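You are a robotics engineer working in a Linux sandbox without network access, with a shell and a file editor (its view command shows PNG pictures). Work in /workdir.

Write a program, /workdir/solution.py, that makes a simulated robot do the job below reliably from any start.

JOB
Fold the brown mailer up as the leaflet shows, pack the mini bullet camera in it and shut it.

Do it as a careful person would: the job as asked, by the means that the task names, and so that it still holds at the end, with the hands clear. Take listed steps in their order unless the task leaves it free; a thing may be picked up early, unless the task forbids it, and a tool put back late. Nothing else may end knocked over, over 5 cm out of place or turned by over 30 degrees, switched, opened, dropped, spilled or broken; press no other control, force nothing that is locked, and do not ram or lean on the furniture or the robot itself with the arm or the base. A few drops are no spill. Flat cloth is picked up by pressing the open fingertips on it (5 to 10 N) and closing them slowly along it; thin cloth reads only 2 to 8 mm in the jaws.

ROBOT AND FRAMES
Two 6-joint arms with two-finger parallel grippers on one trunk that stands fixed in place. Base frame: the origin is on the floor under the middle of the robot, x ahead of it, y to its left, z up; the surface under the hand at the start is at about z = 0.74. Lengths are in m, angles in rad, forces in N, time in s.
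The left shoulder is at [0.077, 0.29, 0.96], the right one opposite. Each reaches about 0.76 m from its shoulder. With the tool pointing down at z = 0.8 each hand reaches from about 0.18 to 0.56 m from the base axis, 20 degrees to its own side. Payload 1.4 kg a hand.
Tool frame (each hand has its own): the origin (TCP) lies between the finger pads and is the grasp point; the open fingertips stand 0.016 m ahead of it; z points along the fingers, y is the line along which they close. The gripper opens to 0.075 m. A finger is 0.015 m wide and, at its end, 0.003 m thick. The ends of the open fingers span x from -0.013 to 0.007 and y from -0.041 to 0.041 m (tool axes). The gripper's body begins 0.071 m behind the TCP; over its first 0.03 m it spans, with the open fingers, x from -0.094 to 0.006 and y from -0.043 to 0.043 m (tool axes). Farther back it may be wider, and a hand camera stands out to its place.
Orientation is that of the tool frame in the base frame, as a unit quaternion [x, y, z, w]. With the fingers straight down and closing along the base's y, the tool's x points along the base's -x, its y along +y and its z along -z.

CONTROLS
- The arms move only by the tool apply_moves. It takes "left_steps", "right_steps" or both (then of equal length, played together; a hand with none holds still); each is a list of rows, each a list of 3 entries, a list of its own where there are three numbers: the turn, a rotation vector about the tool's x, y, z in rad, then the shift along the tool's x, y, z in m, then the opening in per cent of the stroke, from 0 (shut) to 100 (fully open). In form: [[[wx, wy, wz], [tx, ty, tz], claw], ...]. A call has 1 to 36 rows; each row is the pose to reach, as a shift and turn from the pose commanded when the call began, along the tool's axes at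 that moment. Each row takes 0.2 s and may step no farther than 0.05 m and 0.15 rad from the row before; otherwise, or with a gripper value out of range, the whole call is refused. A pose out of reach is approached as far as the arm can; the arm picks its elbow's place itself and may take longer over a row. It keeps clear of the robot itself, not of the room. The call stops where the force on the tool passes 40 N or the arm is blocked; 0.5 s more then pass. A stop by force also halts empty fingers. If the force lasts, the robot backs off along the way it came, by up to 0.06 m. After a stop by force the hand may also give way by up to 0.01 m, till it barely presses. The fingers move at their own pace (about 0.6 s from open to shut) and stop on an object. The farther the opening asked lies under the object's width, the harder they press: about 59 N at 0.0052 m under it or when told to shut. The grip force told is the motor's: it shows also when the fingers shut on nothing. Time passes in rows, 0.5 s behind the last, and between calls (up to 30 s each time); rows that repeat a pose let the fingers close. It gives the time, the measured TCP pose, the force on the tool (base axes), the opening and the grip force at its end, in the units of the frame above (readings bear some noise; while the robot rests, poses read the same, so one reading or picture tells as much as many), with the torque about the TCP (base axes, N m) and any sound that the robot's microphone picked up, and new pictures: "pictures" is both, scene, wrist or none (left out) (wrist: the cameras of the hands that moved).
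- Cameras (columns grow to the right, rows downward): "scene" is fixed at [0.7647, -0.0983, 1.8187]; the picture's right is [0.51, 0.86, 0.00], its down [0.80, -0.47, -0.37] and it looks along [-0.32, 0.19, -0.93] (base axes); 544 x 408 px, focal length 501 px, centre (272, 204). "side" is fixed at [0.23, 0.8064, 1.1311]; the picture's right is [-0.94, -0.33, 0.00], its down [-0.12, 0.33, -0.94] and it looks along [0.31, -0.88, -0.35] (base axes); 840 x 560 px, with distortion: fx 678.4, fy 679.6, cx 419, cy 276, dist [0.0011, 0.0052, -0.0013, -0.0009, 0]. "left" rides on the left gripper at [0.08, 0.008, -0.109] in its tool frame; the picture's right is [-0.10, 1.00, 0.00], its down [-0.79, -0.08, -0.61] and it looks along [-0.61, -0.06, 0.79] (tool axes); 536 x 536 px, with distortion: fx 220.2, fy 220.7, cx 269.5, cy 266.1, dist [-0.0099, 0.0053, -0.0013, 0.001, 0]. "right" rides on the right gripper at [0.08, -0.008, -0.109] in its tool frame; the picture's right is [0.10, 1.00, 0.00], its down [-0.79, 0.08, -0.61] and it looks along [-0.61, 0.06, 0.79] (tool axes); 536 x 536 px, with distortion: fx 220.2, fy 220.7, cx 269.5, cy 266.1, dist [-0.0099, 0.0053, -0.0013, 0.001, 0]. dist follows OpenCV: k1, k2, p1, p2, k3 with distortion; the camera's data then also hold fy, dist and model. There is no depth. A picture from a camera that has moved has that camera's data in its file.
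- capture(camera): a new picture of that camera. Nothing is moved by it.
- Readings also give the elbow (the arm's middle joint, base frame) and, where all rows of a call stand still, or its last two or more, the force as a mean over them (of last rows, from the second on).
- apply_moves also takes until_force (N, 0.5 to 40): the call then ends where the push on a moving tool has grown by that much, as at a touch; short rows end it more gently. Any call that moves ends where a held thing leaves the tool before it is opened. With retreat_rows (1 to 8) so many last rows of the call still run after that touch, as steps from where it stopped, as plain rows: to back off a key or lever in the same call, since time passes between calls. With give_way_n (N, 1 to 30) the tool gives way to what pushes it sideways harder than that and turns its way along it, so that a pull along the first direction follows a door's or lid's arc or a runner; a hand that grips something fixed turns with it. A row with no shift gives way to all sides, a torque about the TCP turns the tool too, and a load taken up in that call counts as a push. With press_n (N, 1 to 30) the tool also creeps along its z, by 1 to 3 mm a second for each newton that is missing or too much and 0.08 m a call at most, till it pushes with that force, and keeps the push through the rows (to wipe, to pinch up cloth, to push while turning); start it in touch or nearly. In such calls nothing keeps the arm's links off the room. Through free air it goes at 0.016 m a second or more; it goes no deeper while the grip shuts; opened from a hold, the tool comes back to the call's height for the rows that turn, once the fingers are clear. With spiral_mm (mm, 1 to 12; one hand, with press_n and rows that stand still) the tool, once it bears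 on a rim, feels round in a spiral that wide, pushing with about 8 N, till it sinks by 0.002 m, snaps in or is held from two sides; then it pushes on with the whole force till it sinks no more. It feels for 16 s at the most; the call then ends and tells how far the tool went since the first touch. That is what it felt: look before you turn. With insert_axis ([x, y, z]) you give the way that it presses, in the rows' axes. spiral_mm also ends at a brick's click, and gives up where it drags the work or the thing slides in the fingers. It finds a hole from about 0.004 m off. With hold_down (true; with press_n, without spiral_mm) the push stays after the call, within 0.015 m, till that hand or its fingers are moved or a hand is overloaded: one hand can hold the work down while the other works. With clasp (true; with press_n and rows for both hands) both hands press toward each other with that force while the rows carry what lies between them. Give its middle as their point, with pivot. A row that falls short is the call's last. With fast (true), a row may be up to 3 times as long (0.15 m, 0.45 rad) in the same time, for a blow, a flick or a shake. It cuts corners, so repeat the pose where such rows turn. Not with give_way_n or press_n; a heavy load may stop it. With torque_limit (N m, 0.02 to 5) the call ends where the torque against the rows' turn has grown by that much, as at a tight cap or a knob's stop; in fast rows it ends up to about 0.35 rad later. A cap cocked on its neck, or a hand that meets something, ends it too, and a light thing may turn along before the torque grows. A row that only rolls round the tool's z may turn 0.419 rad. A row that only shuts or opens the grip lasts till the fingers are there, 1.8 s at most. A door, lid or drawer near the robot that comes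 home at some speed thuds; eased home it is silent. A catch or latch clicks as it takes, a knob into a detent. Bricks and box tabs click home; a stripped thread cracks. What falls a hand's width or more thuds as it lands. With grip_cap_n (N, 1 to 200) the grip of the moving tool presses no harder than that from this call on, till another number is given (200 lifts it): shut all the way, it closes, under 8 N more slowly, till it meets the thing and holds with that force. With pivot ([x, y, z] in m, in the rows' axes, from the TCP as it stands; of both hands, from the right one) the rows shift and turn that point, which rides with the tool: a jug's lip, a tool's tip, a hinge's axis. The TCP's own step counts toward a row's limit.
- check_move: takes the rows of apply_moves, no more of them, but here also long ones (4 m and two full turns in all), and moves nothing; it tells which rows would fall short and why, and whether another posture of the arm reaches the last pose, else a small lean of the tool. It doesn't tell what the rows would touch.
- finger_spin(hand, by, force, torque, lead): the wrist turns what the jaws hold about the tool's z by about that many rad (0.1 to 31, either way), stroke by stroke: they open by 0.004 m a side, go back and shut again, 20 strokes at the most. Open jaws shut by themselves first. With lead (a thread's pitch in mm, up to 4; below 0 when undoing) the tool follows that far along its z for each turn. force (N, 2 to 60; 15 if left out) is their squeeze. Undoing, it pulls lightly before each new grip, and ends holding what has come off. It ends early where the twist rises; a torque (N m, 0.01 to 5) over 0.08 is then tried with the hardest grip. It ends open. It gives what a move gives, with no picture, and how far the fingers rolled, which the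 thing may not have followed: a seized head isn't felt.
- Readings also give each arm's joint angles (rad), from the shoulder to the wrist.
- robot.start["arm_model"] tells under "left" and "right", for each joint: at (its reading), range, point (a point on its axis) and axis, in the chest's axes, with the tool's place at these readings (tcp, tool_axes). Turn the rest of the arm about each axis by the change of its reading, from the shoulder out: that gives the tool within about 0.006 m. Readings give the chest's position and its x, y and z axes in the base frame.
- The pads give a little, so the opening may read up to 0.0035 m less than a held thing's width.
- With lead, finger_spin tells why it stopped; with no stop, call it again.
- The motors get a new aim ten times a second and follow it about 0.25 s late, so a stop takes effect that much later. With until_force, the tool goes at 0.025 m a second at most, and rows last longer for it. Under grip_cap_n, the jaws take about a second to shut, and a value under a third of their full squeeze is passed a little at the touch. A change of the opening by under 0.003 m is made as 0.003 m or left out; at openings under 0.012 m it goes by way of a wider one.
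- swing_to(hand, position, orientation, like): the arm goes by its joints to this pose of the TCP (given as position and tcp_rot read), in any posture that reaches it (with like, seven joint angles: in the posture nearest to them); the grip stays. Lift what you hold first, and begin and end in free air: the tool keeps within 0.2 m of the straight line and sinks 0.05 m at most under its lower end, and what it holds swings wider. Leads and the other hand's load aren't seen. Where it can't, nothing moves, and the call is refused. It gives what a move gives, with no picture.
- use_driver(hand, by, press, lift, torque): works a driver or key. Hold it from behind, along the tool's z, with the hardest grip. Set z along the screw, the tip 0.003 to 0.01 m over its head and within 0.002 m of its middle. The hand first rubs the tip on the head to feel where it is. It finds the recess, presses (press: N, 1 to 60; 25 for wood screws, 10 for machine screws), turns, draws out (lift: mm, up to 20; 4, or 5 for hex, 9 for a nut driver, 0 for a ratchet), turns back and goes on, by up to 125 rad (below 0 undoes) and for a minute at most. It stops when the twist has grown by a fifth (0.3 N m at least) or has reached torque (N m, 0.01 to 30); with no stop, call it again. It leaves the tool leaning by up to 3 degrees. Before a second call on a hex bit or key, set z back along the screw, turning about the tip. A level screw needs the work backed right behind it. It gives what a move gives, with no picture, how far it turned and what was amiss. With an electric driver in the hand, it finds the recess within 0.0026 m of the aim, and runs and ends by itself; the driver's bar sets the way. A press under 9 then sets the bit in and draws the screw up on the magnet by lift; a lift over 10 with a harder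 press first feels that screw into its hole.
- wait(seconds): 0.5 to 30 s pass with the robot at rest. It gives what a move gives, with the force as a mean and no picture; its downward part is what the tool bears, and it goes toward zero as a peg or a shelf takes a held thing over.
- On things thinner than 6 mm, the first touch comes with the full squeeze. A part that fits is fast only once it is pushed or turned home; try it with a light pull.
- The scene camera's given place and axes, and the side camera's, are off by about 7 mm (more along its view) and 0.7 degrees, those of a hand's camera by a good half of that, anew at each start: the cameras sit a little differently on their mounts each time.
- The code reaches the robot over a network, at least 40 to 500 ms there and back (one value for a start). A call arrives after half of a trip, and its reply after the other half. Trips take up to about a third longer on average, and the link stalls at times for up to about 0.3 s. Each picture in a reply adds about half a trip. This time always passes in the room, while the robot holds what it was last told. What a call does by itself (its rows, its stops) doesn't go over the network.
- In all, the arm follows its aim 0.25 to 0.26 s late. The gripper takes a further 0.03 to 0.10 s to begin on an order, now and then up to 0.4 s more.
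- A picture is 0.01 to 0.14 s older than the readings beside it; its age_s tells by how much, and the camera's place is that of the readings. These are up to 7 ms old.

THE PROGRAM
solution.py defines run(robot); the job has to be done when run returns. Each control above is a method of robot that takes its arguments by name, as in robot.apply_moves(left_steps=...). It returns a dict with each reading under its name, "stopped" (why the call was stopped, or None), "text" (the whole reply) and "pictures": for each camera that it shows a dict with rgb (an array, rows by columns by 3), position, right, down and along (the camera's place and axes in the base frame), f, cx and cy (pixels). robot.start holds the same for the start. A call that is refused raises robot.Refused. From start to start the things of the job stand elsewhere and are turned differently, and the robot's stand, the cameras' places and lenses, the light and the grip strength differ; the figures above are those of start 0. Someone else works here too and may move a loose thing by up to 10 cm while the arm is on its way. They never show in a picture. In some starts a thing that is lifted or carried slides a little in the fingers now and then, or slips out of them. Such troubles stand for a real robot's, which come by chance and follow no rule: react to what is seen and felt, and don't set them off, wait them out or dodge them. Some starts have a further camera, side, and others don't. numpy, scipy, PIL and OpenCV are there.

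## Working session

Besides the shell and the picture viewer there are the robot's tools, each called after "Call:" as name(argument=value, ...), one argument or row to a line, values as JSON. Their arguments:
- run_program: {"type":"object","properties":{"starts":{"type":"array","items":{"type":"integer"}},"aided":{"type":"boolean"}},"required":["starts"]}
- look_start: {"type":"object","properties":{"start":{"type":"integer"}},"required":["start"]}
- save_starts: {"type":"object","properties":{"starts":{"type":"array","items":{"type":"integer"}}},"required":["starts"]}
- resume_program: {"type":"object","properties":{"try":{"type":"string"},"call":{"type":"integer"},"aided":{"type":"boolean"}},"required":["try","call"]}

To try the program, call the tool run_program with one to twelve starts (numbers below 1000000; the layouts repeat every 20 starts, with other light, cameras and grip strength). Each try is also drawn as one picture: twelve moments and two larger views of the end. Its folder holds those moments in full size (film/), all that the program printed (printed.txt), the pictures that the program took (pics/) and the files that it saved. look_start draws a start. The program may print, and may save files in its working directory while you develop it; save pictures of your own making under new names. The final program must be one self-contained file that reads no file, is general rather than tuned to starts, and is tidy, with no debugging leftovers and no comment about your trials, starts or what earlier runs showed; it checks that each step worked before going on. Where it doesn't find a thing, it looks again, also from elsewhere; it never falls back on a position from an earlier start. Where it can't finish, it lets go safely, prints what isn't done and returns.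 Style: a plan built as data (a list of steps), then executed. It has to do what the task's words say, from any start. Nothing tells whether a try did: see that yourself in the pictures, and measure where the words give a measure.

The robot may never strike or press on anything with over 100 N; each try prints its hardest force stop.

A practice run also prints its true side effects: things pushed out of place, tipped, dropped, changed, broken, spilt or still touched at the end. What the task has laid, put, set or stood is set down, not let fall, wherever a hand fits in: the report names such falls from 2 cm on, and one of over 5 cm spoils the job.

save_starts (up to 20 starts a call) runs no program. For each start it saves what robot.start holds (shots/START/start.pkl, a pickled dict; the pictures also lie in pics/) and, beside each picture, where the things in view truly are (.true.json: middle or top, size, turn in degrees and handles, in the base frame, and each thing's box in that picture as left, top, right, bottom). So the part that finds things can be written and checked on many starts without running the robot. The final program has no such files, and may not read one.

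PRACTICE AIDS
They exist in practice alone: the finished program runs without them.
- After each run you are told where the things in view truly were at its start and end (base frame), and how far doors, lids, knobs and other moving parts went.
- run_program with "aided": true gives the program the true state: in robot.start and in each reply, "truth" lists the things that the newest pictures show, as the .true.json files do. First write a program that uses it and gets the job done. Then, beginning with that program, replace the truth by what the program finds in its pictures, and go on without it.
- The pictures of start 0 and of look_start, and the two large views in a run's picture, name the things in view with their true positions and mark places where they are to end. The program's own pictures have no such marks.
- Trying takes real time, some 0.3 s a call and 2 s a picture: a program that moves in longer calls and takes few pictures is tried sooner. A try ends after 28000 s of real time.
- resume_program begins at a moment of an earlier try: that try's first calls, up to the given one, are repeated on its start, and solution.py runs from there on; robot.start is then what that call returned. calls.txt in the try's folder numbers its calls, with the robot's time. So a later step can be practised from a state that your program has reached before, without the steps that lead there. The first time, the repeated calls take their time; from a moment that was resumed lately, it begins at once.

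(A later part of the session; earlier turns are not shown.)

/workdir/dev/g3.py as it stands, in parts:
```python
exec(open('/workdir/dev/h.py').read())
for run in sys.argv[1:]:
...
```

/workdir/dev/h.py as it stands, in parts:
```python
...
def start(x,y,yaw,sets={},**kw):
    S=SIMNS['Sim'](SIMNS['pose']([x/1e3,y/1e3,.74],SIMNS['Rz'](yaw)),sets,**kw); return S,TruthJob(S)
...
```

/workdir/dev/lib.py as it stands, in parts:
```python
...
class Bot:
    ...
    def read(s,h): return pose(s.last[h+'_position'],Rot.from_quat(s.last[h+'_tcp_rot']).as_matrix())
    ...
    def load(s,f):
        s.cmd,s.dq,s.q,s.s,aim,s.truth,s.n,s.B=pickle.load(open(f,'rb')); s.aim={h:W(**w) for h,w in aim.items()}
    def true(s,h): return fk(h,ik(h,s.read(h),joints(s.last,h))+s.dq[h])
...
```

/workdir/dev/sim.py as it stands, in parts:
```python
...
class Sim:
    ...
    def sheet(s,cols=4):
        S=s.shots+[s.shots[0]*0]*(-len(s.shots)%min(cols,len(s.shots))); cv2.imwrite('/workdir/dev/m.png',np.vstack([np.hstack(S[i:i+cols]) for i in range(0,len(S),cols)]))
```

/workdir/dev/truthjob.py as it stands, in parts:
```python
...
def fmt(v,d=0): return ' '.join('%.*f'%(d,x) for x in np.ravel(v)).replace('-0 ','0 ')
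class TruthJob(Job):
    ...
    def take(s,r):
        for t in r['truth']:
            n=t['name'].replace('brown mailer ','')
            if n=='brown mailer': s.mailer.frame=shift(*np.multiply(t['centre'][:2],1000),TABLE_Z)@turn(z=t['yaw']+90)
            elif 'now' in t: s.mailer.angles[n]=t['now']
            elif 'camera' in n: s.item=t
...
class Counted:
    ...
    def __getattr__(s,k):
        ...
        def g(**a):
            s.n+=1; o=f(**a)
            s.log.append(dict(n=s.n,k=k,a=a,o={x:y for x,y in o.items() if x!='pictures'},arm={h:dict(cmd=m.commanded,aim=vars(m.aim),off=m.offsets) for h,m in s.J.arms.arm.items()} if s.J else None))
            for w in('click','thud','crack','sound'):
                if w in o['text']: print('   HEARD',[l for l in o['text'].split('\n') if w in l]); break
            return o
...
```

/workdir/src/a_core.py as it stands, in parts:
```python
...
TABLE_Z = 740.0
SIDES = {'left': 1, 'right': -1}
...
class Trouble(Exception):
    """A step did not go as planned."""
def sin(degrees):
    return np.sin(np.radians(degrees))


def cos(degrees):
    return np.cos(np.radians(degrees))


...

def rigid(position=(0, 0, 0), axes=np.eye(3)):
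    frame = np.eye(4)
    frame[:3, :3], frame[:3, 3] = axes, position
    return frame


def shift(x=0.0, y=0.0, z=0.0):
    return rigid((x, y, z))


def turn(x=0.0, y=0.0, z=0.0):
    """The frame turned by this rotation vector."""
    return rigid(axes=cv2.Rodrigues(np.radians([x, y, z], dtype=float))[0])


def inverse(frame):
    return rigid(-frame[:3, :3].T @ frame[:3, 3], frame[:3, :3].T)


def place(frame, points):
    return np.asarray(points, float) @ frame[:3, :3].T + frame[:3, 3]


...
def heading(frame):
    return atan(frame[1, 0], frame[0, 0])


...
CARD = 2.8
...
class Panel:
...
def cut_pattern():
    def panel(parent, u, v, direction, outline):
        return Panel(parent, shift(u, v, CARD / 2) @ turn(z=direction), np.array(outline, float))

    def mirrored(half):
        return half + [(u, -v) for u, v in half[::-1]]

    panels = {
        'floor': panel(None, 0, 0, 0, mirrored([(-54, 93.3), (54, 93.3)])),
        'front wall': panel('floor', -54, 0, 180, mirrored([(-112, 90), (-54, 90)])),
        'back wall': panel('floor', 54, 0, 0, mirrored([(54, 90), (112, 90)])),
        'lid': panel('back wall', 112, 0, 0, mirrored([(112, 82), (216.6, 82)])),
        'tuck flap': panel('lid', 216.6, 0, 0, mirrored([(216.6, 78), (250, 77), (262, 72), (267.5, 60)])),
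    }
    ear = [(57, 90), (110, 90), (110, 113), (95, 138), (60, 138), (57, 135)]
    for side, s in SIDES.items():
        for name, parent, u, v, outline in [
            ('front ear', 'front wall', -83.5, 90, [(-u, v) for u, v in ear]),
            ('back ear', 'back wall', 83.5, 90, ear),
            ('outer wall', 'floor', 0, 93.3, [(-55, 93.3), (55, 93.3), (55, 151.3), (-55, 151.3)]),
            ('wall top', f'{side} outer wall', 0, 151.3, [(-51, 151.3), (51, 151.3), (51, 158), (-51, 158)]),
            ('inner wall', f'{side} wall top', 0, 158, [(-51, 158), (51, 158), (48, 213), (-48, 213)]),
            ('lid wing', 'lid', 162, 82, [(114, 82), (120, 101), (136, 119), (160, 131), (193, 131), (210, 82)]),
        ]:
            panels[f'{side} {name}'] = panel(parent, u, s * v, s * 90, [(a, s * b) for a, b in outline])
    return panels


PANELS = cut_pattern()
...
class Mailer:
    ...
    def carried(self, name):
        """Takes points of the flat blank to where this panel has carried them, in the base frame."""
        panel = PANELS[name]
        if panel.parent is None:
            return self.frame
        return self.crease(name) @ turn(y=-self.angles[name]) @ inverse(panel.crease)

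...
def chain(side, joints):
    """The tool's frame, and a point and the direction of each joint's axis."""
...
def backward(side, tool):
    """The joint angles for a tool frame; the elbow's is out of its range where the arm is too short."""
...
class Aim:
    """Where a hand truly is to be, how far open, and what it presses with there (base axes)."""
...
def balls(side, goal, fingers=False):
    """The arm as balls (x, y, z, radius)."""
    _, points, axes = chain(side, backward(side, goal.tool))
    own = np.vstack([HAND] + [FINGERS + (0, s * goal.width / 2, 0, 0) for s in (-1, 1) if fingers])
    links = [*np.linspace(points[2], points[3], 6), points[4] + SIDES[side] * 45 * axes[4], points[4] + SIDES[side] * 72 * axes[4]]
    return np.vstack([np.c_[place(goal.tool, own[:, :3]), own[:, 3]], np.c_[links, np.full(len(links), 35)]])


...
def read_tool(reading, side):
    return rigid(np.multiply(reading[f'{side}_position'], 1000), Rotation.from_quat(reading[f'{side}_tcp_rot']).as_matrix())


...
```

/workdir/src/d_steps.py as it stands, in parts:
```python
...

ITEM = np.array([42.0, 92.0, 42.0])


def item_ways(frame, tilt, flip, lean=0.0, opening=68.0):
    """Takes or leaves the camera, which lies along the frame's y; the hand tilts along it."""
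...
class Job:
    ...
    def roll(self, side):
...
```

```bash
cd /workdir && python3 - <<'EOF'
s=open('src/a_core.py').read()
s=s.replace("ear = [(57, 90), (110, 90), (110, 113), (95, 138), (60, 138), (57, 135)]","ear = [(57, 90), (110, 90), (108.5, 114), (95, 138.4), (61, 138.4), (57, 135)]")
s=s.replace("[(114, 82), (120, 101), (136, 119), (160, 131), (193, 131), (210, 82)]","[(114.5, 82), (118, 95), (125.5, 105.5), (139, 118), (159, 130.6), (193, 130.6), (210, 82)]")
s=s.replace("mirrored([(216.6, 78), (250, 77), (262, 72), (267.5, 60)])","mirrored([(216.6, 77.8), (249, 77.5), (261, 72.5), (267.7, 59)])")
s=s.replace("[(-51, 158), (51, 158), (48, 213), (-48, 213)]","[(-51, 158), (51, 158), (48.5, 213), (-48.5, 213)]")
open('src/a_core.py','w').write(s)
EOF
cat > src/b_sight.py <<'EOF'
# ---------------------------------------------------------------- seeing

CREASES = list(PANELS)[1:]
BROWNER = 0.29          # log(red / blue) of the card over that of the table
FINGER_END = np.array([5.0, 2.2, 15.0])     # what a hand's camera sees of a shut fingertip
UNKNOWNS = {'mailer': (100, 100, 30), **dict.fromkeys(CREASES, (0.5,)),
            **{f'{side} joints': (1, 1, 2, 3, 2, 2) for side in SIDES},
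            **dict.fromkeys(SIDES, (2.7, 2.7, 2.7, 0.3, 0.3, 0.3)), **dict.fromkeys(('scene', 'side'), (5, 5, 8, 0.5, 0.5, 0.5))}
SLOTS = {name: slice(end - len(doubts), end) for (name, doubts), end in zip(UNKNOWNS.items(), np.cumsum([*map(len, UNKNOWNS.values())]))}


def lineage(name):
    return [name] + lineage(PANELS[name].parent) if name else []


def unit(vectors):
    return vectors / np.linalg.norm(vectors, axis=-1, keepdims=True)


class Slabs:
    """The panels as convex solids on the flat blank, with points along their edges."""

    def __init__(self, spacing=6.0):
        planes, edges = [], []
        up = np.array([0.0, 0.0, 1.0])
        for number, panel in enumerate(PANELS.values()):
            corners = np.c_[panel.outline, np.zeros(len(panel.outline))]
            own = [(*up, -CARD), (*-up, 0)]
            for first, last in zip(corners, np.roll(corners, -1, axis=0)):
                along, count = unit(last - first), round(np.linalg.norm(last - first) / spacing)
                outward = np.cross(along, up)
                outward *= np.sign(outward @ (first - corners.mean(axis=0)))
                own.append((*outward, -outward @ first))
                for part, (height, face) in product((np.arange(count) + 0.5) / max(count, 1), ((CARD, up), (0, -up))):
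                    point = first + part * (last - first) + height * up
                    if point[0] > -111 or abs(point[1]) > 13:       # not in the thumb notch
                        edges.append((number, point, along, outward, face))
            planes.append(own + own[:1] * (10 - len(own)))
        self.planes = np.array(planes)
        self.panel, self.points, self.along, self.outward, self.face = map(np.array, zip(*edges))

    def first_hit(self, frames, eye, points):
        """Where the rays from the eye through these points first meet card, in parts of the way to each point."""
        planes = (self.planes @ np.linalg.inv(frames)).astype(np.float32)
        height = (planes @ np.r_[eye, 1]).astype(np.float32)[..., None]
        slope = planes[..., :3] @ (points - eye).T.astype(np.float32) + 1e-9
        crossing = -height / slope
        enter, leave = np.where(slope < 0, crossing, 0).max(axis=1), np.where(slope > 0, crossing, np.inf).min(axis=1)
        return np.where(enter < leave, enter, np.inf).min(axis=0)


SLABS = Slabs()
MOVED_BY = np.array([[name not in CREASES or name in lineage(panel) for name, doubts in UNKNOWNS.items() for _ in doubts] for panel in PANELS])


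class Belief:
    """What is known of the mailer, the joints' offsets and the cameras' seats, with its covariance."""

    def __init__(self, values=None, covariance=None):
        doubts = np.concatenate(list(UNKNOWNS.values()))
        self.values = np.zeros(len(doubts)) if values is None else values.copy()
        self.covariance = np.diag(doubts ** 2) if covariance is None else covariance.copy()

    def __getitem__(self, name):
        return self.values[SLOTS[name]]

    def changed(self, name, value):
        other = Belief(self.values, self.covariance)
        other.values[SLOTS[name]] = value
        return other

    def loosen(self, name, doubt):
        self.covariance[SLOTS[name], SLOTS[name]] += np.eye(len(self[name])) * np.square(doubt)

    def doubt(self, name):
        return np.sqrt(np.diag(self.covariance)[SLOTS[name]])

    @property
    def mailer(self):
        x, y, yaw = self['mailer']
        return Mailer(shift(x, y, TABLE_Z) @ turn(z=yaw), {'floor': 0.0, **{name: self[name][0] for name in CREASES}})

    def arm_joints(self, side, reading):
        return backward(side, read_tool(reading, side)) + np.radians(self[f'{side} joints'])


def spin(point, axis):
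    """The twist of one degree about a line."""
    return np.radians(np.r_[axis, np.cross(point, axis)])


@dataclass
class Edges:
    """Points on the edges that a camera should see."""
    panel: np.ndarray
    points: np.ndarray
    pixels: np.ndarray
    normals: np.ndarray     # in the picture, away from the panel
    outer: np.ndarray       # True where no card lies behind


class View:
    def __init__(self, name, reading):
        picture = reading['pictures'][name]
        self.name, self.reading = name, reading
        self.focal = np.array([picture['f'], picture.get('fy', picture['f'])])
        self.centre = np.array([picture['cx'], picture['cy']])
        self.said = rigid(np.multiply(picture['position'], 1000), np.c_[picture['right'], picture['down'], picture['along']])
        matrix = np.vstack([np.c_[np.diag(self.focal), self.centre], (0, 0, 1)])
        rgb = cv2.undistort(picture['rgb'], matrix, np.array(picture.get('dist', np.zeros(5)), float))
        rgb = cv2.GaussianBlur(rgb.astype(np.float32), (0, 0), 0.7) + 8
        self.light = np.log(rgb.mean(axis=2))
        self.brown = np.log(rgb[..., 0] / rgb[..., 2])
        self.light -= np.percentile(self.light, 85)
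        self.brown = (self.brown - np.percentile(self.brown[self.light > -0.25], 15)) / BROWNER
        dark = (self.light < -0.65) & (cv2.blur(self.brown, (3, 3)) < 0.35)
        self.blind = cv2.dilate(cv2.morphologyEx(dark.astype(np.uint8), cv2.MORPH_OPEN, np.ones((4, 4))), np.ones((7, 7))).astype(np.float32)
        self.blind[:4] = self.blind[-4:] = self.blind[:, :4] = self.blind[:, -4:] = 1

    def frame(self, belief):
        seat = self.said @ shift(*belief[self.name][:3]) @ turn(*belief[self.name][3:])
        if self.name not in SIDES:
            return seat
        return chain(self.name, belief.arm_joints(self.name, self.reading))[0] @ inverse(read_tool(self.reading, self.name)) @ seat

    def project(self, frame, points):
        own = place(inverse(frame), points)
        return own[..., :2] / np.maximum(own[..., 2:], 1) * self.focal + self.centre

    @staticmethod
    def sample(layer, pixels, outside=0.0):
        flat = pixels.reshape(len(pixels), -1, 2).astype(np.float32)
        return cv2.remap(layer, flat, None, cv2.INTER_LINEAR, borderValue=outside).reshape(pixels.shape[:-1])

    def behind_arms(self, belief, eye, points):
        arms = np.vstack([balls(side, Aim(chain(side, belief.arm_joints(side, self.reading))[0])) for side in SIDES if side != self.name])
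        toward, rays = arms[:, :3] - eye, unit(points - eye)
        depth = rays @ toward.T
        near = (toward ** 2).sum(axis=1) - depth ** 2 < arms[:, 3] ** 2
        return np.any(near & (depth > 0) & (depth < np.linalg.norm(points - eye, axis=1)[:, None]), axis=1)

    def edges(self, belief):
        frame, mailer = self.frame(belief), belief.mailer
        eye, frames = frame[:3, 3], np.array([mailer.carried(name) for name in PANELS])
        axes = frames[SLABS.panel, :3, :3]
        points, along, outward, face = (np.einsum('nij,nj->ni', axes, part) for part in (SLABS.points, SLABS.along, SLABS.outward, SLABS.face))
        points += frames[SLABS.panel, :3, 3]
        sight, pixels = unit(points - eye), self.project(frame, points)
        rim = ((outward * sight).sum(axis=1) * (face * sight).sum(axis=1) < 0) & (self.sample(self.blind, pixels, 1) < 0.5)
        rim &= (np.abs((along * sight).sum(axis=1)) < 0.95) & ~self.behind_arms(belief, eye, points)
        panel, points, pixels, along, sight, away = (part[rim] for part in (SLABS.panel, points, pixels, along, sight, outward + face))
        across = unit(np.cross(along, sight))
        across *= np.sign((across * away).sum(axis=1))[:, None]
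        beyond = (SLABS.first_hit(frames, eye, points + 2.5 * across) - 1) * np.linalg.norm(points - eye, axis=1)
        normals = unit(self.project(frame, points + along) - pixels)[:, ::-1] * (1, -1)
        normals *= np.sign((normals * (self.project(frame, points + across) - pixels)).sum(axis=1))[:, None]
        return Edges(*(part[beyond > 9] for part in (panel, points, pixels, normals, np.isinf(beyond))))

    def contrasts(self, edges, reach):
        """How much the picture looks like each edge (0 to 1), every half pixel across it."""
        steps = np.arange(-2 * reach - 3, 2 * reach + 4) / 2
        tangents = edges.normals[:, ::-1] * (1, -1)
        grid = edges.pixels[:, None, None] + steps[:, None, None] * edges.normals[:, None, None] + np.array([[-1.5], [0], [1.5]]) * tangents[:, None, None]
        brown, light, blind = (self.sample(layer, grid).mean(axis=2) for layer in (self.brown, self.light, self.blind))
        strength = np.where(edges.outer[:, None], (brown[:, :-6] - brown[:, 6:]) / 0.5, np.abs(light[:, :-6] - light[:, 6:]) / 0.16)
        return steps[3:-3], np.tanh(np.maximum(strength, 0)) * (blind[:, 3:-3] < 0.5)

    def twists(self, belief):
        """How each unknown moves the card as seen from this camera."""
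        mailer, frame = belief.mailer, self.frame(belief)
        twists = np.zeros((len(belief.values), 6))
        twists[SLOTS['mailer']] = [(0, 0, 0, 1, 0, 0), (0, 0, 0, 0, 1, 0), spin(mailer.frame[:3, 3], (0, 0, 1))]
        for name in CREASES:
            crease = mailer.crease(name)
            twists[SLOTS[name]] = spin(crease[:3, 3], -crease[:3, 1])
        twists[SLOTS[self.name]] = [(0, 0, 0, *-axis) for axis in frame[:3, :3].T] + [spin(frame[:3, 3], -axis) for axis in frame[:3, :3].T]
        if self.name in SIDES:
            _, points, axes = chain(self.name, belief.arm_joints(self.name, self.reading))
            twists[SLOTS[f'{self.name} joints']] = [spin(point, -axis) for point, axis in zip(points, axes)]
        return twists

    def slopes(self, belief, points, normals):
        """How far points move along their normals in the picture, for each unknown; and the pixels to a mm there."""
        frame = self.frame(belief)
        own = place(inverse(frame), points)
        scaled = normals * self.focal / own[:, 2:]
        gradient = np.c_[scaled, -(scaled * own[:, :2]).sum(axis=1) / own[:, 2]] @ frame[:3, :3].T
        return np.c_[np.cross(points, gradient), gradient] @ self.twists(belief).T, self.focal[0] / own[:, 2]

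    def matches(self, belief, reach):
        """The edges that are found near where they should be: slopes and misses in units of their noise, and weights."""
        edges = self.edges(belief)
        if not len(edges.points):
            return np.zeros((0, len(belief.values))), np.zeros(0), np.zeros(0)
        slopes, scale = self.slopes(belief, edges.points, edges.normals)
        width = 1.5 + reach * scale[:, None]
        steps, contrast = self.contrasts(edges, int(min(width.max(), 50)) + 1)
        peaks = np.pad((contrast[:, 1:-1] >= contrast[:, :-2]) & (contrast[:, 1:-1] > contrast[:, 2:]), ((0, 0), (1, 1)))
        merit = contrast * peaks * np.maximum(1 - (steps / width) ** 2, 0)
        best, rows = merit.argmax(axis=1), np.arange(len(merit))
        found = merit[rows, best] > 0.3
        noise = np.hypot(0.5, scale * np.hypot(0.6, reach / 5))
        weights = np.where(edges.outer, 0.25, 0.1) * np.minimum(scale * 2, 1) * contrast[rows, best]
        return (slopes * MOVED_BY[edges.panel] / noise[:, None])[found], (steps[best] / noise)[found], weights[found]

    def marks(self, belief, slack=1.5):
        """For each edge point that should show, how well it does (-0.5 to 0.5)."""
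        edges = self.edges(belief)
        if not len(edges.points):
            return edges, np.zeros(0)
        width = 1 + slack * self.focal[0] / place(inverse(self.frame(belief)), edges.points)[:, 2:]
        steps, contrast = self.contrasts(edges, int(min(width.max(), 20)) + 1)
        return edges, (contrast * (np.abs(steps) <= width)).max(axis=1) - 0.5


def refine(prior, belief, views, reaches=(10, 6, 4, 2.5, 2.5)):
    """Fits the belief to the pictures, looking for each edge within so many mm, round by round."""
    known = np.linalg.inv(prior.covariance)
    for reach in reaches:
        slopes, misses, weights = (np.concatenate(part) for part in zip(*(view.matches(belief, reach) for view in views)))
        step = np.zeros(len(known))
        for _ in range(6):
            weighted = slopes.T * (weights / (1 + ((misses - slopes @ step) / 1.5) ** 2))
            information = known + weighted @ slopes
            step = np.linalg.solve(information, weighted @ misses + known @ (prior.values - belief.values))
        belief = Belief(belief.values + step, np.linalg.inv(information))
    return belief
EOF
cat > dev/p.py <<'EOF'
"""Perception dev helpers."""
exec(open('/workdir/dev/h.py').read())
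import json
def truth_belief(things,b=None):
    b=b or Belief()
    for t in things:
        n=t['name'].replace('brown mailer ','')
        if n=='brown mailer': b=b.changed('mailer',[t['centre'][0]*1e3,t['centre'][1]*1e3,t['yaw']+90])
        elif 'now' in t: b=b.changed(n,t['now'])
    return b
def draw(view,b,size=420,half=None):
    p=view.reading['pictures'][view.name]; K=np.vstack([np.c_[np.diag(view.focal),view.centre],(0,0,1)])
    im=cv2.undistort(p['rgb'],K,np.array(p.get('dist',np.zeros(5)),float))[...,::-1]; im=(255*(im/255.)**.8).astype('u1'); im[view.blind>0]=im[view.blind>0]*.6+(70,0,0)
    e,m=view.marks(b); px=view.project(view.frame(b),b.mailer.corners()); H,W=im.shape[:2]; lo=np.clip(px.min(0)-15,0,[W,H]); hi=np.clip(px.max(0)+15,0,[W,H]); c=(lo+hi)/2; z=size/max((hi-lo).max(),60)
    im=cv2.warpAffine(im,np.array([[z,0,size/2-c[0]*z],[0,z,size/2-c[1]*z]]),(size,size),flags=cv2.INTER_CUBIC)
    for q,o,k in zip((e.pixels-c)*z+size/2,e.outer,m): cv2.circle(im,tuple(np.round(q*16).astype(int)),16,((0,200,0) if o else (255,255,0)) if k>0 else ((0,0,255) if o else (255,0,255)),-1,cv2.LINE_AA,4)
    return im
def sheet(O,cols=4):
    O=O+[O[0]*0]*(-len(O)%min(cols,len(O))); cv2.imwrite('/workdir/dev/m.png',np.vstack([np.hstack(O[i:i+cols]) for i in range(0,len(O),cols)]))
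EOF
cat > /tmp/t.py <<'EOF'
exec(open('/workdir/dev/p.py').read())
O=[]
for s in range(20):
    st=pickle.load(open(f'shots/{s}/start.pkl','rb')); tb=truth_belief(json.load(open(f'shots/{s}/pics/000_scene.true.json'))['things'])
    t=time.time(); V=[View(n,st) for n in('scene','left','right','side')]; t1=time.time()
    b=refine(tb,tb,V,(35,25,16,10,6,4,2.5,2.5)); t2=time.time()
    print(s,fmt(b['mailer']-tb['mailer'],1),'|',fmt(b['left joints'],1),'|',' '.join('%d/%.2f'%(len(m),(m>0).mean() if len(m) else 0) for v in V for m in[v.marks(b)[1]]),'max ang %.1f'%max(abs(b[n][0]) for n in CREASES),'t %.2f %.2f'%(t1-t,t2-t1))
    if s in(3,9,13): O+=[draw(v,b) for v in V]
sheet(O)
EOF
python3 /tmp/t.py
```

```text
0 10.7 2.2 0.2 | 0.8 -0.5 0.7 -2.9 0.9 2.3 | 275/1.00 249/0.94 99/1.00 277/0.99 max ang 0.1 t 0.08 0.26
1 -6.9 -4.0 -0.2 | 0.9 0.2 -0.1 1.9 0.5 -1.1 | 193/0.99 248/0.98 234/0.99 218/1.00 max ang 0.2 t 0.06 0.26
2 6.4 1.0 0.3 | 0.3 -0.9 2.1 -5.1 1.6 0.2 | 177/0.96 203/0.98 64/1.00 253/0.99 max ang 0.1 t 0.06 0.23
3 2.7 2.0 0.8 | 0.2 -0.6 0.0 -1.2 0.5 0.7 | 256/0.98 260/0.97 107/0.18 268/0.99 max ang 0.1 t 0.06 0.25
4 6.7 1.4 0.3 | 0.7 -0.5 0.5 -2.4 1.3 2.9 | 235/1.00 262/0.99 101/1.00 268/1.00 max ang 0.2 t 0.06 0.27
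5 4.6 3.6 -0.1 | -0.5 0.0 0.3 0.4 1.1 -0.1 | 276/1.00 260/0.99 181/1.00 188/1.00 max ang 0.2 t 0.06 0.28
6 2.1 3.2 0.6 | 0.1 0.0 -0.8 1.8 0.5 -1.7 | 271/1.00 247/0.97 87/0.16 275/0.99 max ang 0.1 t 0.06 0.24
7 3.5 -1.2 -0.3 | 0.8 -0.4 -0.2 -0.3 1.6 2.6 | 226/1.00 251/0.97 113/1.00 269/1.00 max ang 0.2 t 0.05 0.25
8 -0.4 -6.2 -0.2 | 1.2 -0.8 2.5 -4.8 -1.7 -0.1 | 221/1.00 263/0.97 166/0.99 263/0.98 max ang 0.2 t 0.06 0.27
9 4.8 1.9 -0.2 | 0.4 0.0 0.3 -1.4 0.6 1.1 | 189/1.00 242/0.96 158/0.99 271/1.00 max ang 0.1 t 0.05 0.26
10 -2.3 0.2 -0.6 | 0.1 0.1 0.0 -2.5 -0.1 -1.0 | 260/1.00 189/0.99 4/0.00 258/0.98 max ang 0.2 t 0.05 0.24
11 -6.1 -2.0 0.2 | -0.7 1.1 -0.2 1.9 -1.6 3.5 | 234/1.00 251/0.98 100/0.17 271/0.99 max ang 0.1 t 0.06 0.25
12 9.7 -4.6 -0.2 | 0.1 -1.8 0.6 -2.1 -0.8 2.6 | 255/0.97 258/1.00 36/1.00 276/0.99 max ang 0.2 t 0.06 0.25
13 7.1 -0.8 0.0 | 0.4 -0.5 0.5 -2.0 -0.8 -0.9 | 184/0.99 194/0.99 17/1.00 197/1.00 max ang 0.2 t 0.05 0.23
14 3.2 -1.4 -0.3 | -0.2 -1.0 0.6 -1.7 1.2 4.1 | 261/0.98 238/0.95 184/0.91 262/1.00 max ang 0.1 t 0.05 0.25
15 1.3 1.5 -0.6 | 0.0 0.7 0.5 -0.3 2.5 0.6 | 266/1.00 235/1.00 152/0.89 239/0.95 max ang 0.2 t 0.05 0.25
16 0.1 -3.4 -0.3 | 0.7 0.4 -0.1 1.4 0.3 -0.7 | 276/0.99 225/0.95 50/1.00 245/1.00 max ang 0.2 t 0.05 0.23
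17 5.8 1.2 0.8 | 0.8 0.2 -0.1 -0.8 2.5 0.1 | 235/1.00 261/0.97 103/1.00 271/1.00 max ang 0.1 t 0.06 0.25
18 2.1 -0.7 0.0 | 0.1 0.4 0.2 0.5 0.5 1.0 | 160/0.99 259/0.99 200/0.98 270/1.00 max ang 0.2 t 0.06 0.27
19 4.8 -0.6 0.4 | 0.8 0.4 0.2 0.8 -0.1 -1.6 | 277/1.00 255/0.98 109/1.00 190/1.00 max ang 0.2 t 0.06 0.24
```

View /workdir/dev/m.png

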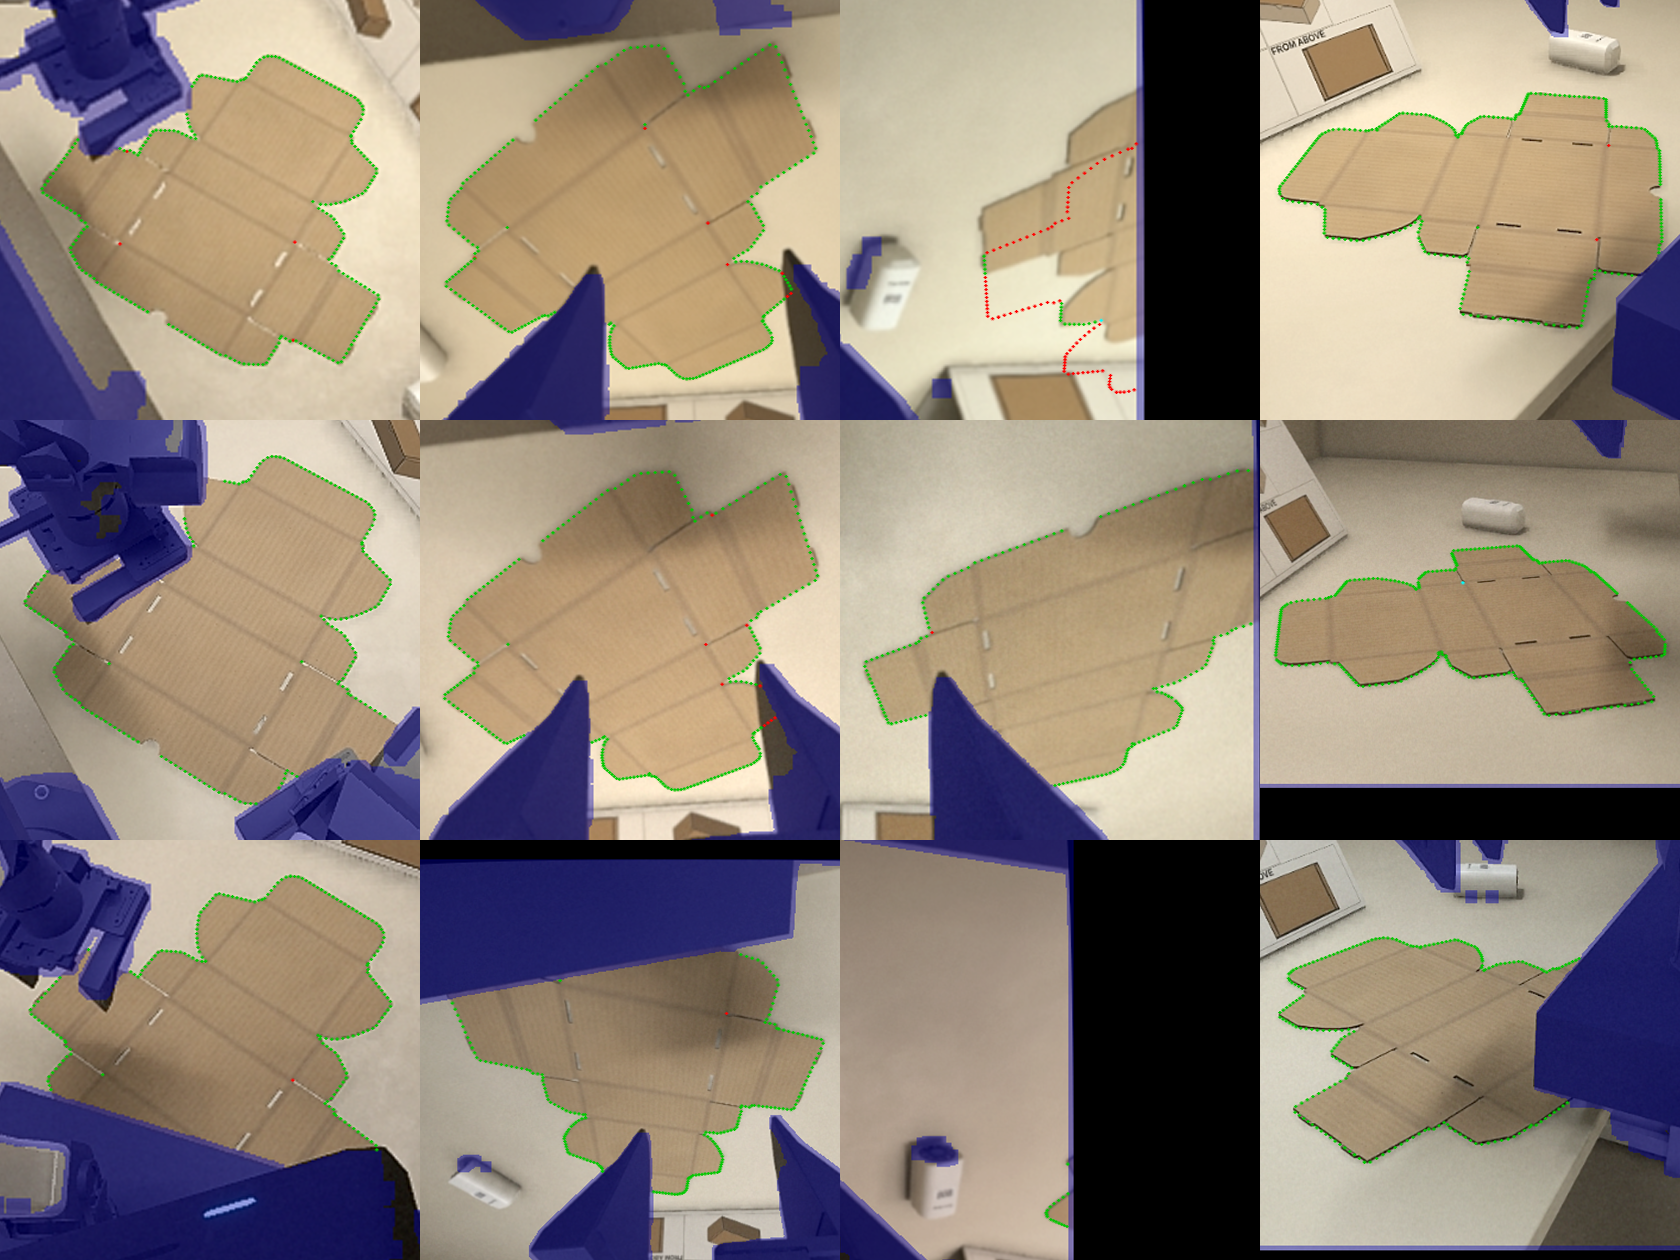

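```bash
cd /workdir && cat >> src/b_sight.py <<'EOF'


def agreement(belief, views, slack=1.5):
    """The sum of all marks, and the part of the outline that shows where it should."""
    seen = [view.marks(belief, slack) for view in views]
    outline = np.concatenate([marks[edges.outer] for edges, marks in seen])
    return sum(marks.sum() for _, marks in seen), (outline > 0).sum() / (len(outline) + 10)


def scan(belief, views, name, expected, doubt):
    """Tries a crease at every angle that it may have."""
    def merit(angle):
        return agreement(belief.changed(name, angle), views, 3)[0] - 2 * np.log1p(((angle - expected) / doubt) ** 2)

    return belief.changed(name, max([belief[name][0], *np.arange(max(expected - 6 * doubt, -12), min(expected + 4 * doubt, 135), 6)], key=merit))


def search(belief, views, span, turning):
    """Tries the mailer all over the table, within `span` of where it was, for brown inside its outline and none outside."""
    mailer = belief.mailer
    frames = np.array([mailer.carried(name) for name in PANELS])
    grid = np.array([*product(np.arange(-150, 310, 20.0), np.arange(-250, 251, 20.0), [CARD / 2])])
    inside = np.vstack([place(frame, grid[np.all(grid @ planes[:, :3].T + planes[:, 3] < 0, axis=1)]) for frame, planes in zip(frames, SLABS.planes)])
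    ground = place(mailer.frame, grid)
    ground = ground[np.linalg.norm(ground[:, None, :2] - inside[:, :2], axis=2).min(axis=1) < 55]
    steps = np.arange(-span, span + 1, max(span / 16, 5))
    shifts, yaws = np.array([*product(steps, steps, [0])]), np.arange(-turning, turning + 1, 5)
    merit = np.zeros((len(yaws), len(shifts)))
    for view in views:
        frame = view.frame(belief)
        outside = ground[np.isinf(SLABS.first_hit(frames, frame[:3, 3], ground))]
        points, signs = np.vstack([inside, outside]), np.r_[np.ones(len(inside)), -np.ones(len(outside))]
        card = cv2.GaussianBlur(np.clip(view.brown - 0.55, -0.4, 0.4) * (1 - view.blind), (0, 0), 1.5)
        for row, yaw in zip(merit, yaws):
            turned = place(mailer.frame @ turn(z=yaw) @ inverse(mailer.frame), points)
            row += view.sample(card, view.project(frame, turned + shifts[:, None])) @ signs
    yaw, best = np.unravel_index(merit.argmax(), merit.shape)
    return belief.changed('mailer', belief['mailer'] + (*shifts[best, :2], yaws[yaw]))


def seat_camera(belief, view):
    """Learns how a hand's camera sits from where it sees the open fingertips."""
    tool = chain(view.name, belief.arm_joints(view.name, view.reading))[0]
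    tips = place(tool, [(FINGER_END + (0, view.reading[f'{view.name}_width'] * 500, 0)) * (1, s, 1) for s in (-1, 1)])
    misses, zoom, half = [], 4, 18
    for pixel in view.project(view.frame(belief), tips):
        patch = np.exp(view.sample(view.light, pixel - half + np.mgrid[:2 * half * zoom, :2 * half * zoom].T / zoom))
        dark, bright = np.percentile(patch, (6, 60))
        count, blobs = cv2.connectedComponents((patch < (dark + bright) / 2).astype(np.uint8))
        rows, columns = np.nonzero(blobs == 1 + np.bincount(blobs[-1], minlength=max(count, 2))[1:].argmax())
        if bright < 1.6 * dark or not len(rows) or rows.min() < zoom:
            raise Trouble(f'the {view.name} fingertips do not stand out')
        end = rows < rows.min() + 2 * zoom
        misses += [columns[end].mean() / zoom - half, rows[end].mean() / zoom - half]
    slopes = np.zeros((4, len(belief.values)))
    slopes[:, SLOTS[view.name]] = view.slopes(belief, np.repeat(tips, 2, axis=0), np.tile(np.eye(2), (2, 1)))[0][:, SLOTS[view.name]]
    gain = belief.covariance @ slopes.T @ np.linalg.inv(slopes @ belief.covariance @ slopes.T + 0.5 ** 2 * np.eye(4))
    return Belief(belief.values + gain @ misses, belief.covariance - gain @ slopes @ belief.covariance)


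def spot_item(belief, view, middle, span):
    """The frame of the most camera-like white bar within `span` of a place, and how clearly it stands out (0 to 1)."""
    cell, frame = 3.0, view.frame(belief)
    steps = np.arange(-span - 75, span + 75, cell)
    points = np.stack([*np.meshgrid(middle[0] + steps, middle[1] + steps), np.full((len(steps),) * 2, TABLE_Z + 27)], axis=-1)
    pixels = view.project(frame, points)
    white = np.clip((0.05 - view.sample(view.brown, pixels)) / 0.35, 0, 1) * np.clip((view.sample(view.light, pixels, -2) + 0.9) / 0.4, 0, 1)
    white *= ~view.behind_arms(belief, frame[:3, 3], points.reshape(-1, 3)).reshape(white.shape)
    x, y = np.meshgrid(*[np.arange(-24, 25) * cell] * 2)
    best = (-1.0, None)
    for yaw in range(0, 180, 4):
        beyond = np.maximum(np.abs(x * cos(yaw) + y * sin(yaw)) - ITEM[0] / 2, np.abs(y * cos(yaw) - x * sin(yaw)) - ITEM[1] / 2)
        core, ring = np.clip(-beyond / 8, 0, 1), (beyond > 3) & (beyond < 16)
        merit = cv2.filter2D(white, -1, core / core.sum() - 1.5 * ring / ring.sum())[25:-25, 25:-25]
        row, column = np.unravel_index(merit.argmax(), merit.shape)
        if merit[row, column] > best[0]:
            best = merit[row, column], shift(*points[row + 25, column + 25, :2], TABLE_Z) @ turn(z=yaw)
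    return best[::-1]
EOF
python3 - <<'EOF'
s=open('/workdir/src/d_steps.py').read()
s=s.replace("ITEM = np.array([42.0, 92.0, 42.0])\n\n\n","")
open('/workdir/src/d_steps.py','w').write(s)
s=open('/workdir/src/b_sight.py').read()
s=s.replace("BROWNER =","ITEM = np.array([42.0, 92.0, 42.0])     # the bullet camera, lying along its y\nBROWNER =")
open('/workdir/src/b_sight.py','w').write(s)
EOF
cat > /tmp/t.py <<'EOF'
exec(open('/workdir/dev/p.py').read())
for s in range(20):
    st=pickle.load(open(f'shots/{s}/start.pkl','rb')); TT=json.load(open(f'shots/{s}/pics/000_scene.true.json'))['things']; tb=truth_belief(TT); it=[t for t in TT if 'camera' in t['name']][0]
    V={n:View(n,st) for n in('scene','left','right','side')}; t=time.time()
    p=Belief().changed('mailer',(340,150,0)); b=search(p,[V['scene']],240,60); e0=b['mailer']-tb['mailer']; t1=time.time()
    b=refine(p,b,[V['scene']],(20,12,6,4,4)); o='%d search %s ref %s q%.2f t%.1f'%(s,fmt(e0),fmt(b['mailer']-tb['mailer']),agreement(b,[V['scene']])[1],t1-t)
    for h in SIDES:
        try: b=seat_camera(b,V[h]); o+=' | '+fmt(b[h][:3],1)
        except Trouble as e: o+=' | '+str(e)
    for n in('scene','right'):
        t=time.time(); F,q=spot_item(b,V[n],(430,-170),260); o+=' | %s %.2f %s %.0f'%(n,q,fmt(F[:2,3]-np.array(it['centre'][:2])*1e3),(heading(F)-it['yaw']+90)%180-90)
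    print(o,'%.1f'%(time.time()-t))
EOF
python3 /tmp/t.py
```

```text
0 search 14 5 0 ref 1 0 0 q0.96 t0.6 | -3.5 -2.5 -1.3 | 0.1 2.6 -6.9 | scene 0.94 5 0 3 | right 0.87 2 -6 -1 0.2
1 search 2 -20 -2 ref -7 -17 0 q0.95 t0.6 | -3.7 0.4 -3.5 | 1.2 4.5 -0.7 | scene 0.63 -10 -21 1 | right 0.95 5 9 1 0.3
2 search 8 5 1 ref -3 9 -0 q0.92 t0.6 | 2.7 -1.2 7.9 | 1.0 -1.8 -0.2 | scene 0.83 -4 8 1 | right 0.87 -4 23 1 0.2
3 search 5 5 -2 ref 7 4 0 q0.95 t0.6 | -0.6 1.1 0.5 | 1.5 -0.9 -6.3 | scene 0.95 9 4 -1 | right 0.92 -33 10 7 0.2
4 search 4 12 -2 ref 5 -1 0 q0.96 t0.6 | -4.5 0.2 0.7 | 3.0 1.2 -5.9 | scene 0.77 8 -1 0 | right 0.95 -7 2 0 0.3
5 search -2 10 0 ref -7 6 -1 q0.96 t0.7 | -0.2 -1.3 -1.0 | -2.3 -2.7 -7.8 | scene 0.45 -1 -9 12 | right 0.71 5 0 0 0.2
6 search 1 15 -2 ref 8 4 0 q0.96 t0.6 | 1.3 -0.8 -5.3 | -3.7 2.3 9.5 | scene 0.84 8 7 -1 | right 0.84 -10 28 -1 0.2
7 search 8 8 -2 ref 2 1 -0 q0.96 t0.7 | -1.7 -0.6 -3.5 | -0.9 -0.5 2.1 | scene 0.85 6 3 -2 | right 0.87 6 6 2 0.3
8 search 13 3 -2 ref 3 -2 0 q0.95 t0.6 | 0.6 -3.3 9.8 | -0.4 1.1 6.8 | scene 0.77 10 2 -1 | right 0.41 97 152 35 0.2
9 search 10 -13 3 ref 1 -1 -0 q0.95 t0.6 | -1.7 -2.1 0.4 | 2.7 -0.7 8.8 | scene 0.41 15 -6 11 | right 0.87 0 -3 -1 0.2
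10 search 9 24 -1 ref 4 6 -1 q0.96 t0.7 | 1.7 6.5 9.8 | 2.5 1.3 3.0 | scene 0.86 5 6 -1 | right 0.79 32 15 3 0.2
11 search -10 -6 0 ref -4 -12 1 q0.96 t0.7 | -1.0 0.5 2.6 | 1.1 -1.7 -4.8 | scene 0.80 -1 -10 1 | right 0.67 -19 -16 5 0.2
12 search 0 -28 2 ref 2 -13 -1 q0.94 t0.7 | 1.5 -1.6 -7.2 | 1.1 0.3 1.5 | scene 0.92 3 -10 -1 | right 0.62 243 143 -89 0.3
13 search 1 -21 2 ref -2 -8 0 q0.94 t0.8 | 0.8 0.5 0.2 | -2.2 0.5 -1.9 | scene 0.75 5 -6 2 | right 0.84 35 36 2 0.2
14 search 15 -1 -1 ref 5 -2 -0 q0.94 t0.6 | -1.7 1.3 -2.2 | -0.6 1.2 1.0 | scene 0.78 6 -4 1 | right 0.28 96 200 -19 0.2
15 search -9 -18 0 ref -1 -2 -1 q0.96 t0.7 | 1.5 -2.0 3.5 | 3.4 0.7 3.6 | scene 0.79 0 0 1 | right 0.88 9 -9 -3 0.2
16 search -1 -21 2 ref 2 -19 -0 q0.95 t0.7 | 1.6 -2.2 -1.0 | 1.9 0.8 1.1 | scene 0.73 7 -18 1 | right 0.85 13 3 1 0.2
17 search 1 10 0 ref 5 4 0 q0.96 t0.6 | 1.6 -3.1 0.6 | 0.5 1.8 -7.2 | scene 0.81 5 3 -2 | right 0.30 -58 228 58 0.2
18 search 4 -11 0 ref -4 -5 -0 q0.93 t0.6 | 0.8 -3.3 -1.2 | -0.3 3.9 2.1 | scene 0.01 10 155 -31 | right 0.86 4 -1 1 0.2
19 search 21 14 0 ref 9 -7 -0 q0.97 t0.6 | -3.5 -3.1 -3.2 | 0.0 0.1 -3.0 | scene 0.80 7 -4 -1 | right 0.87 -2 -7 -1 0.2
```

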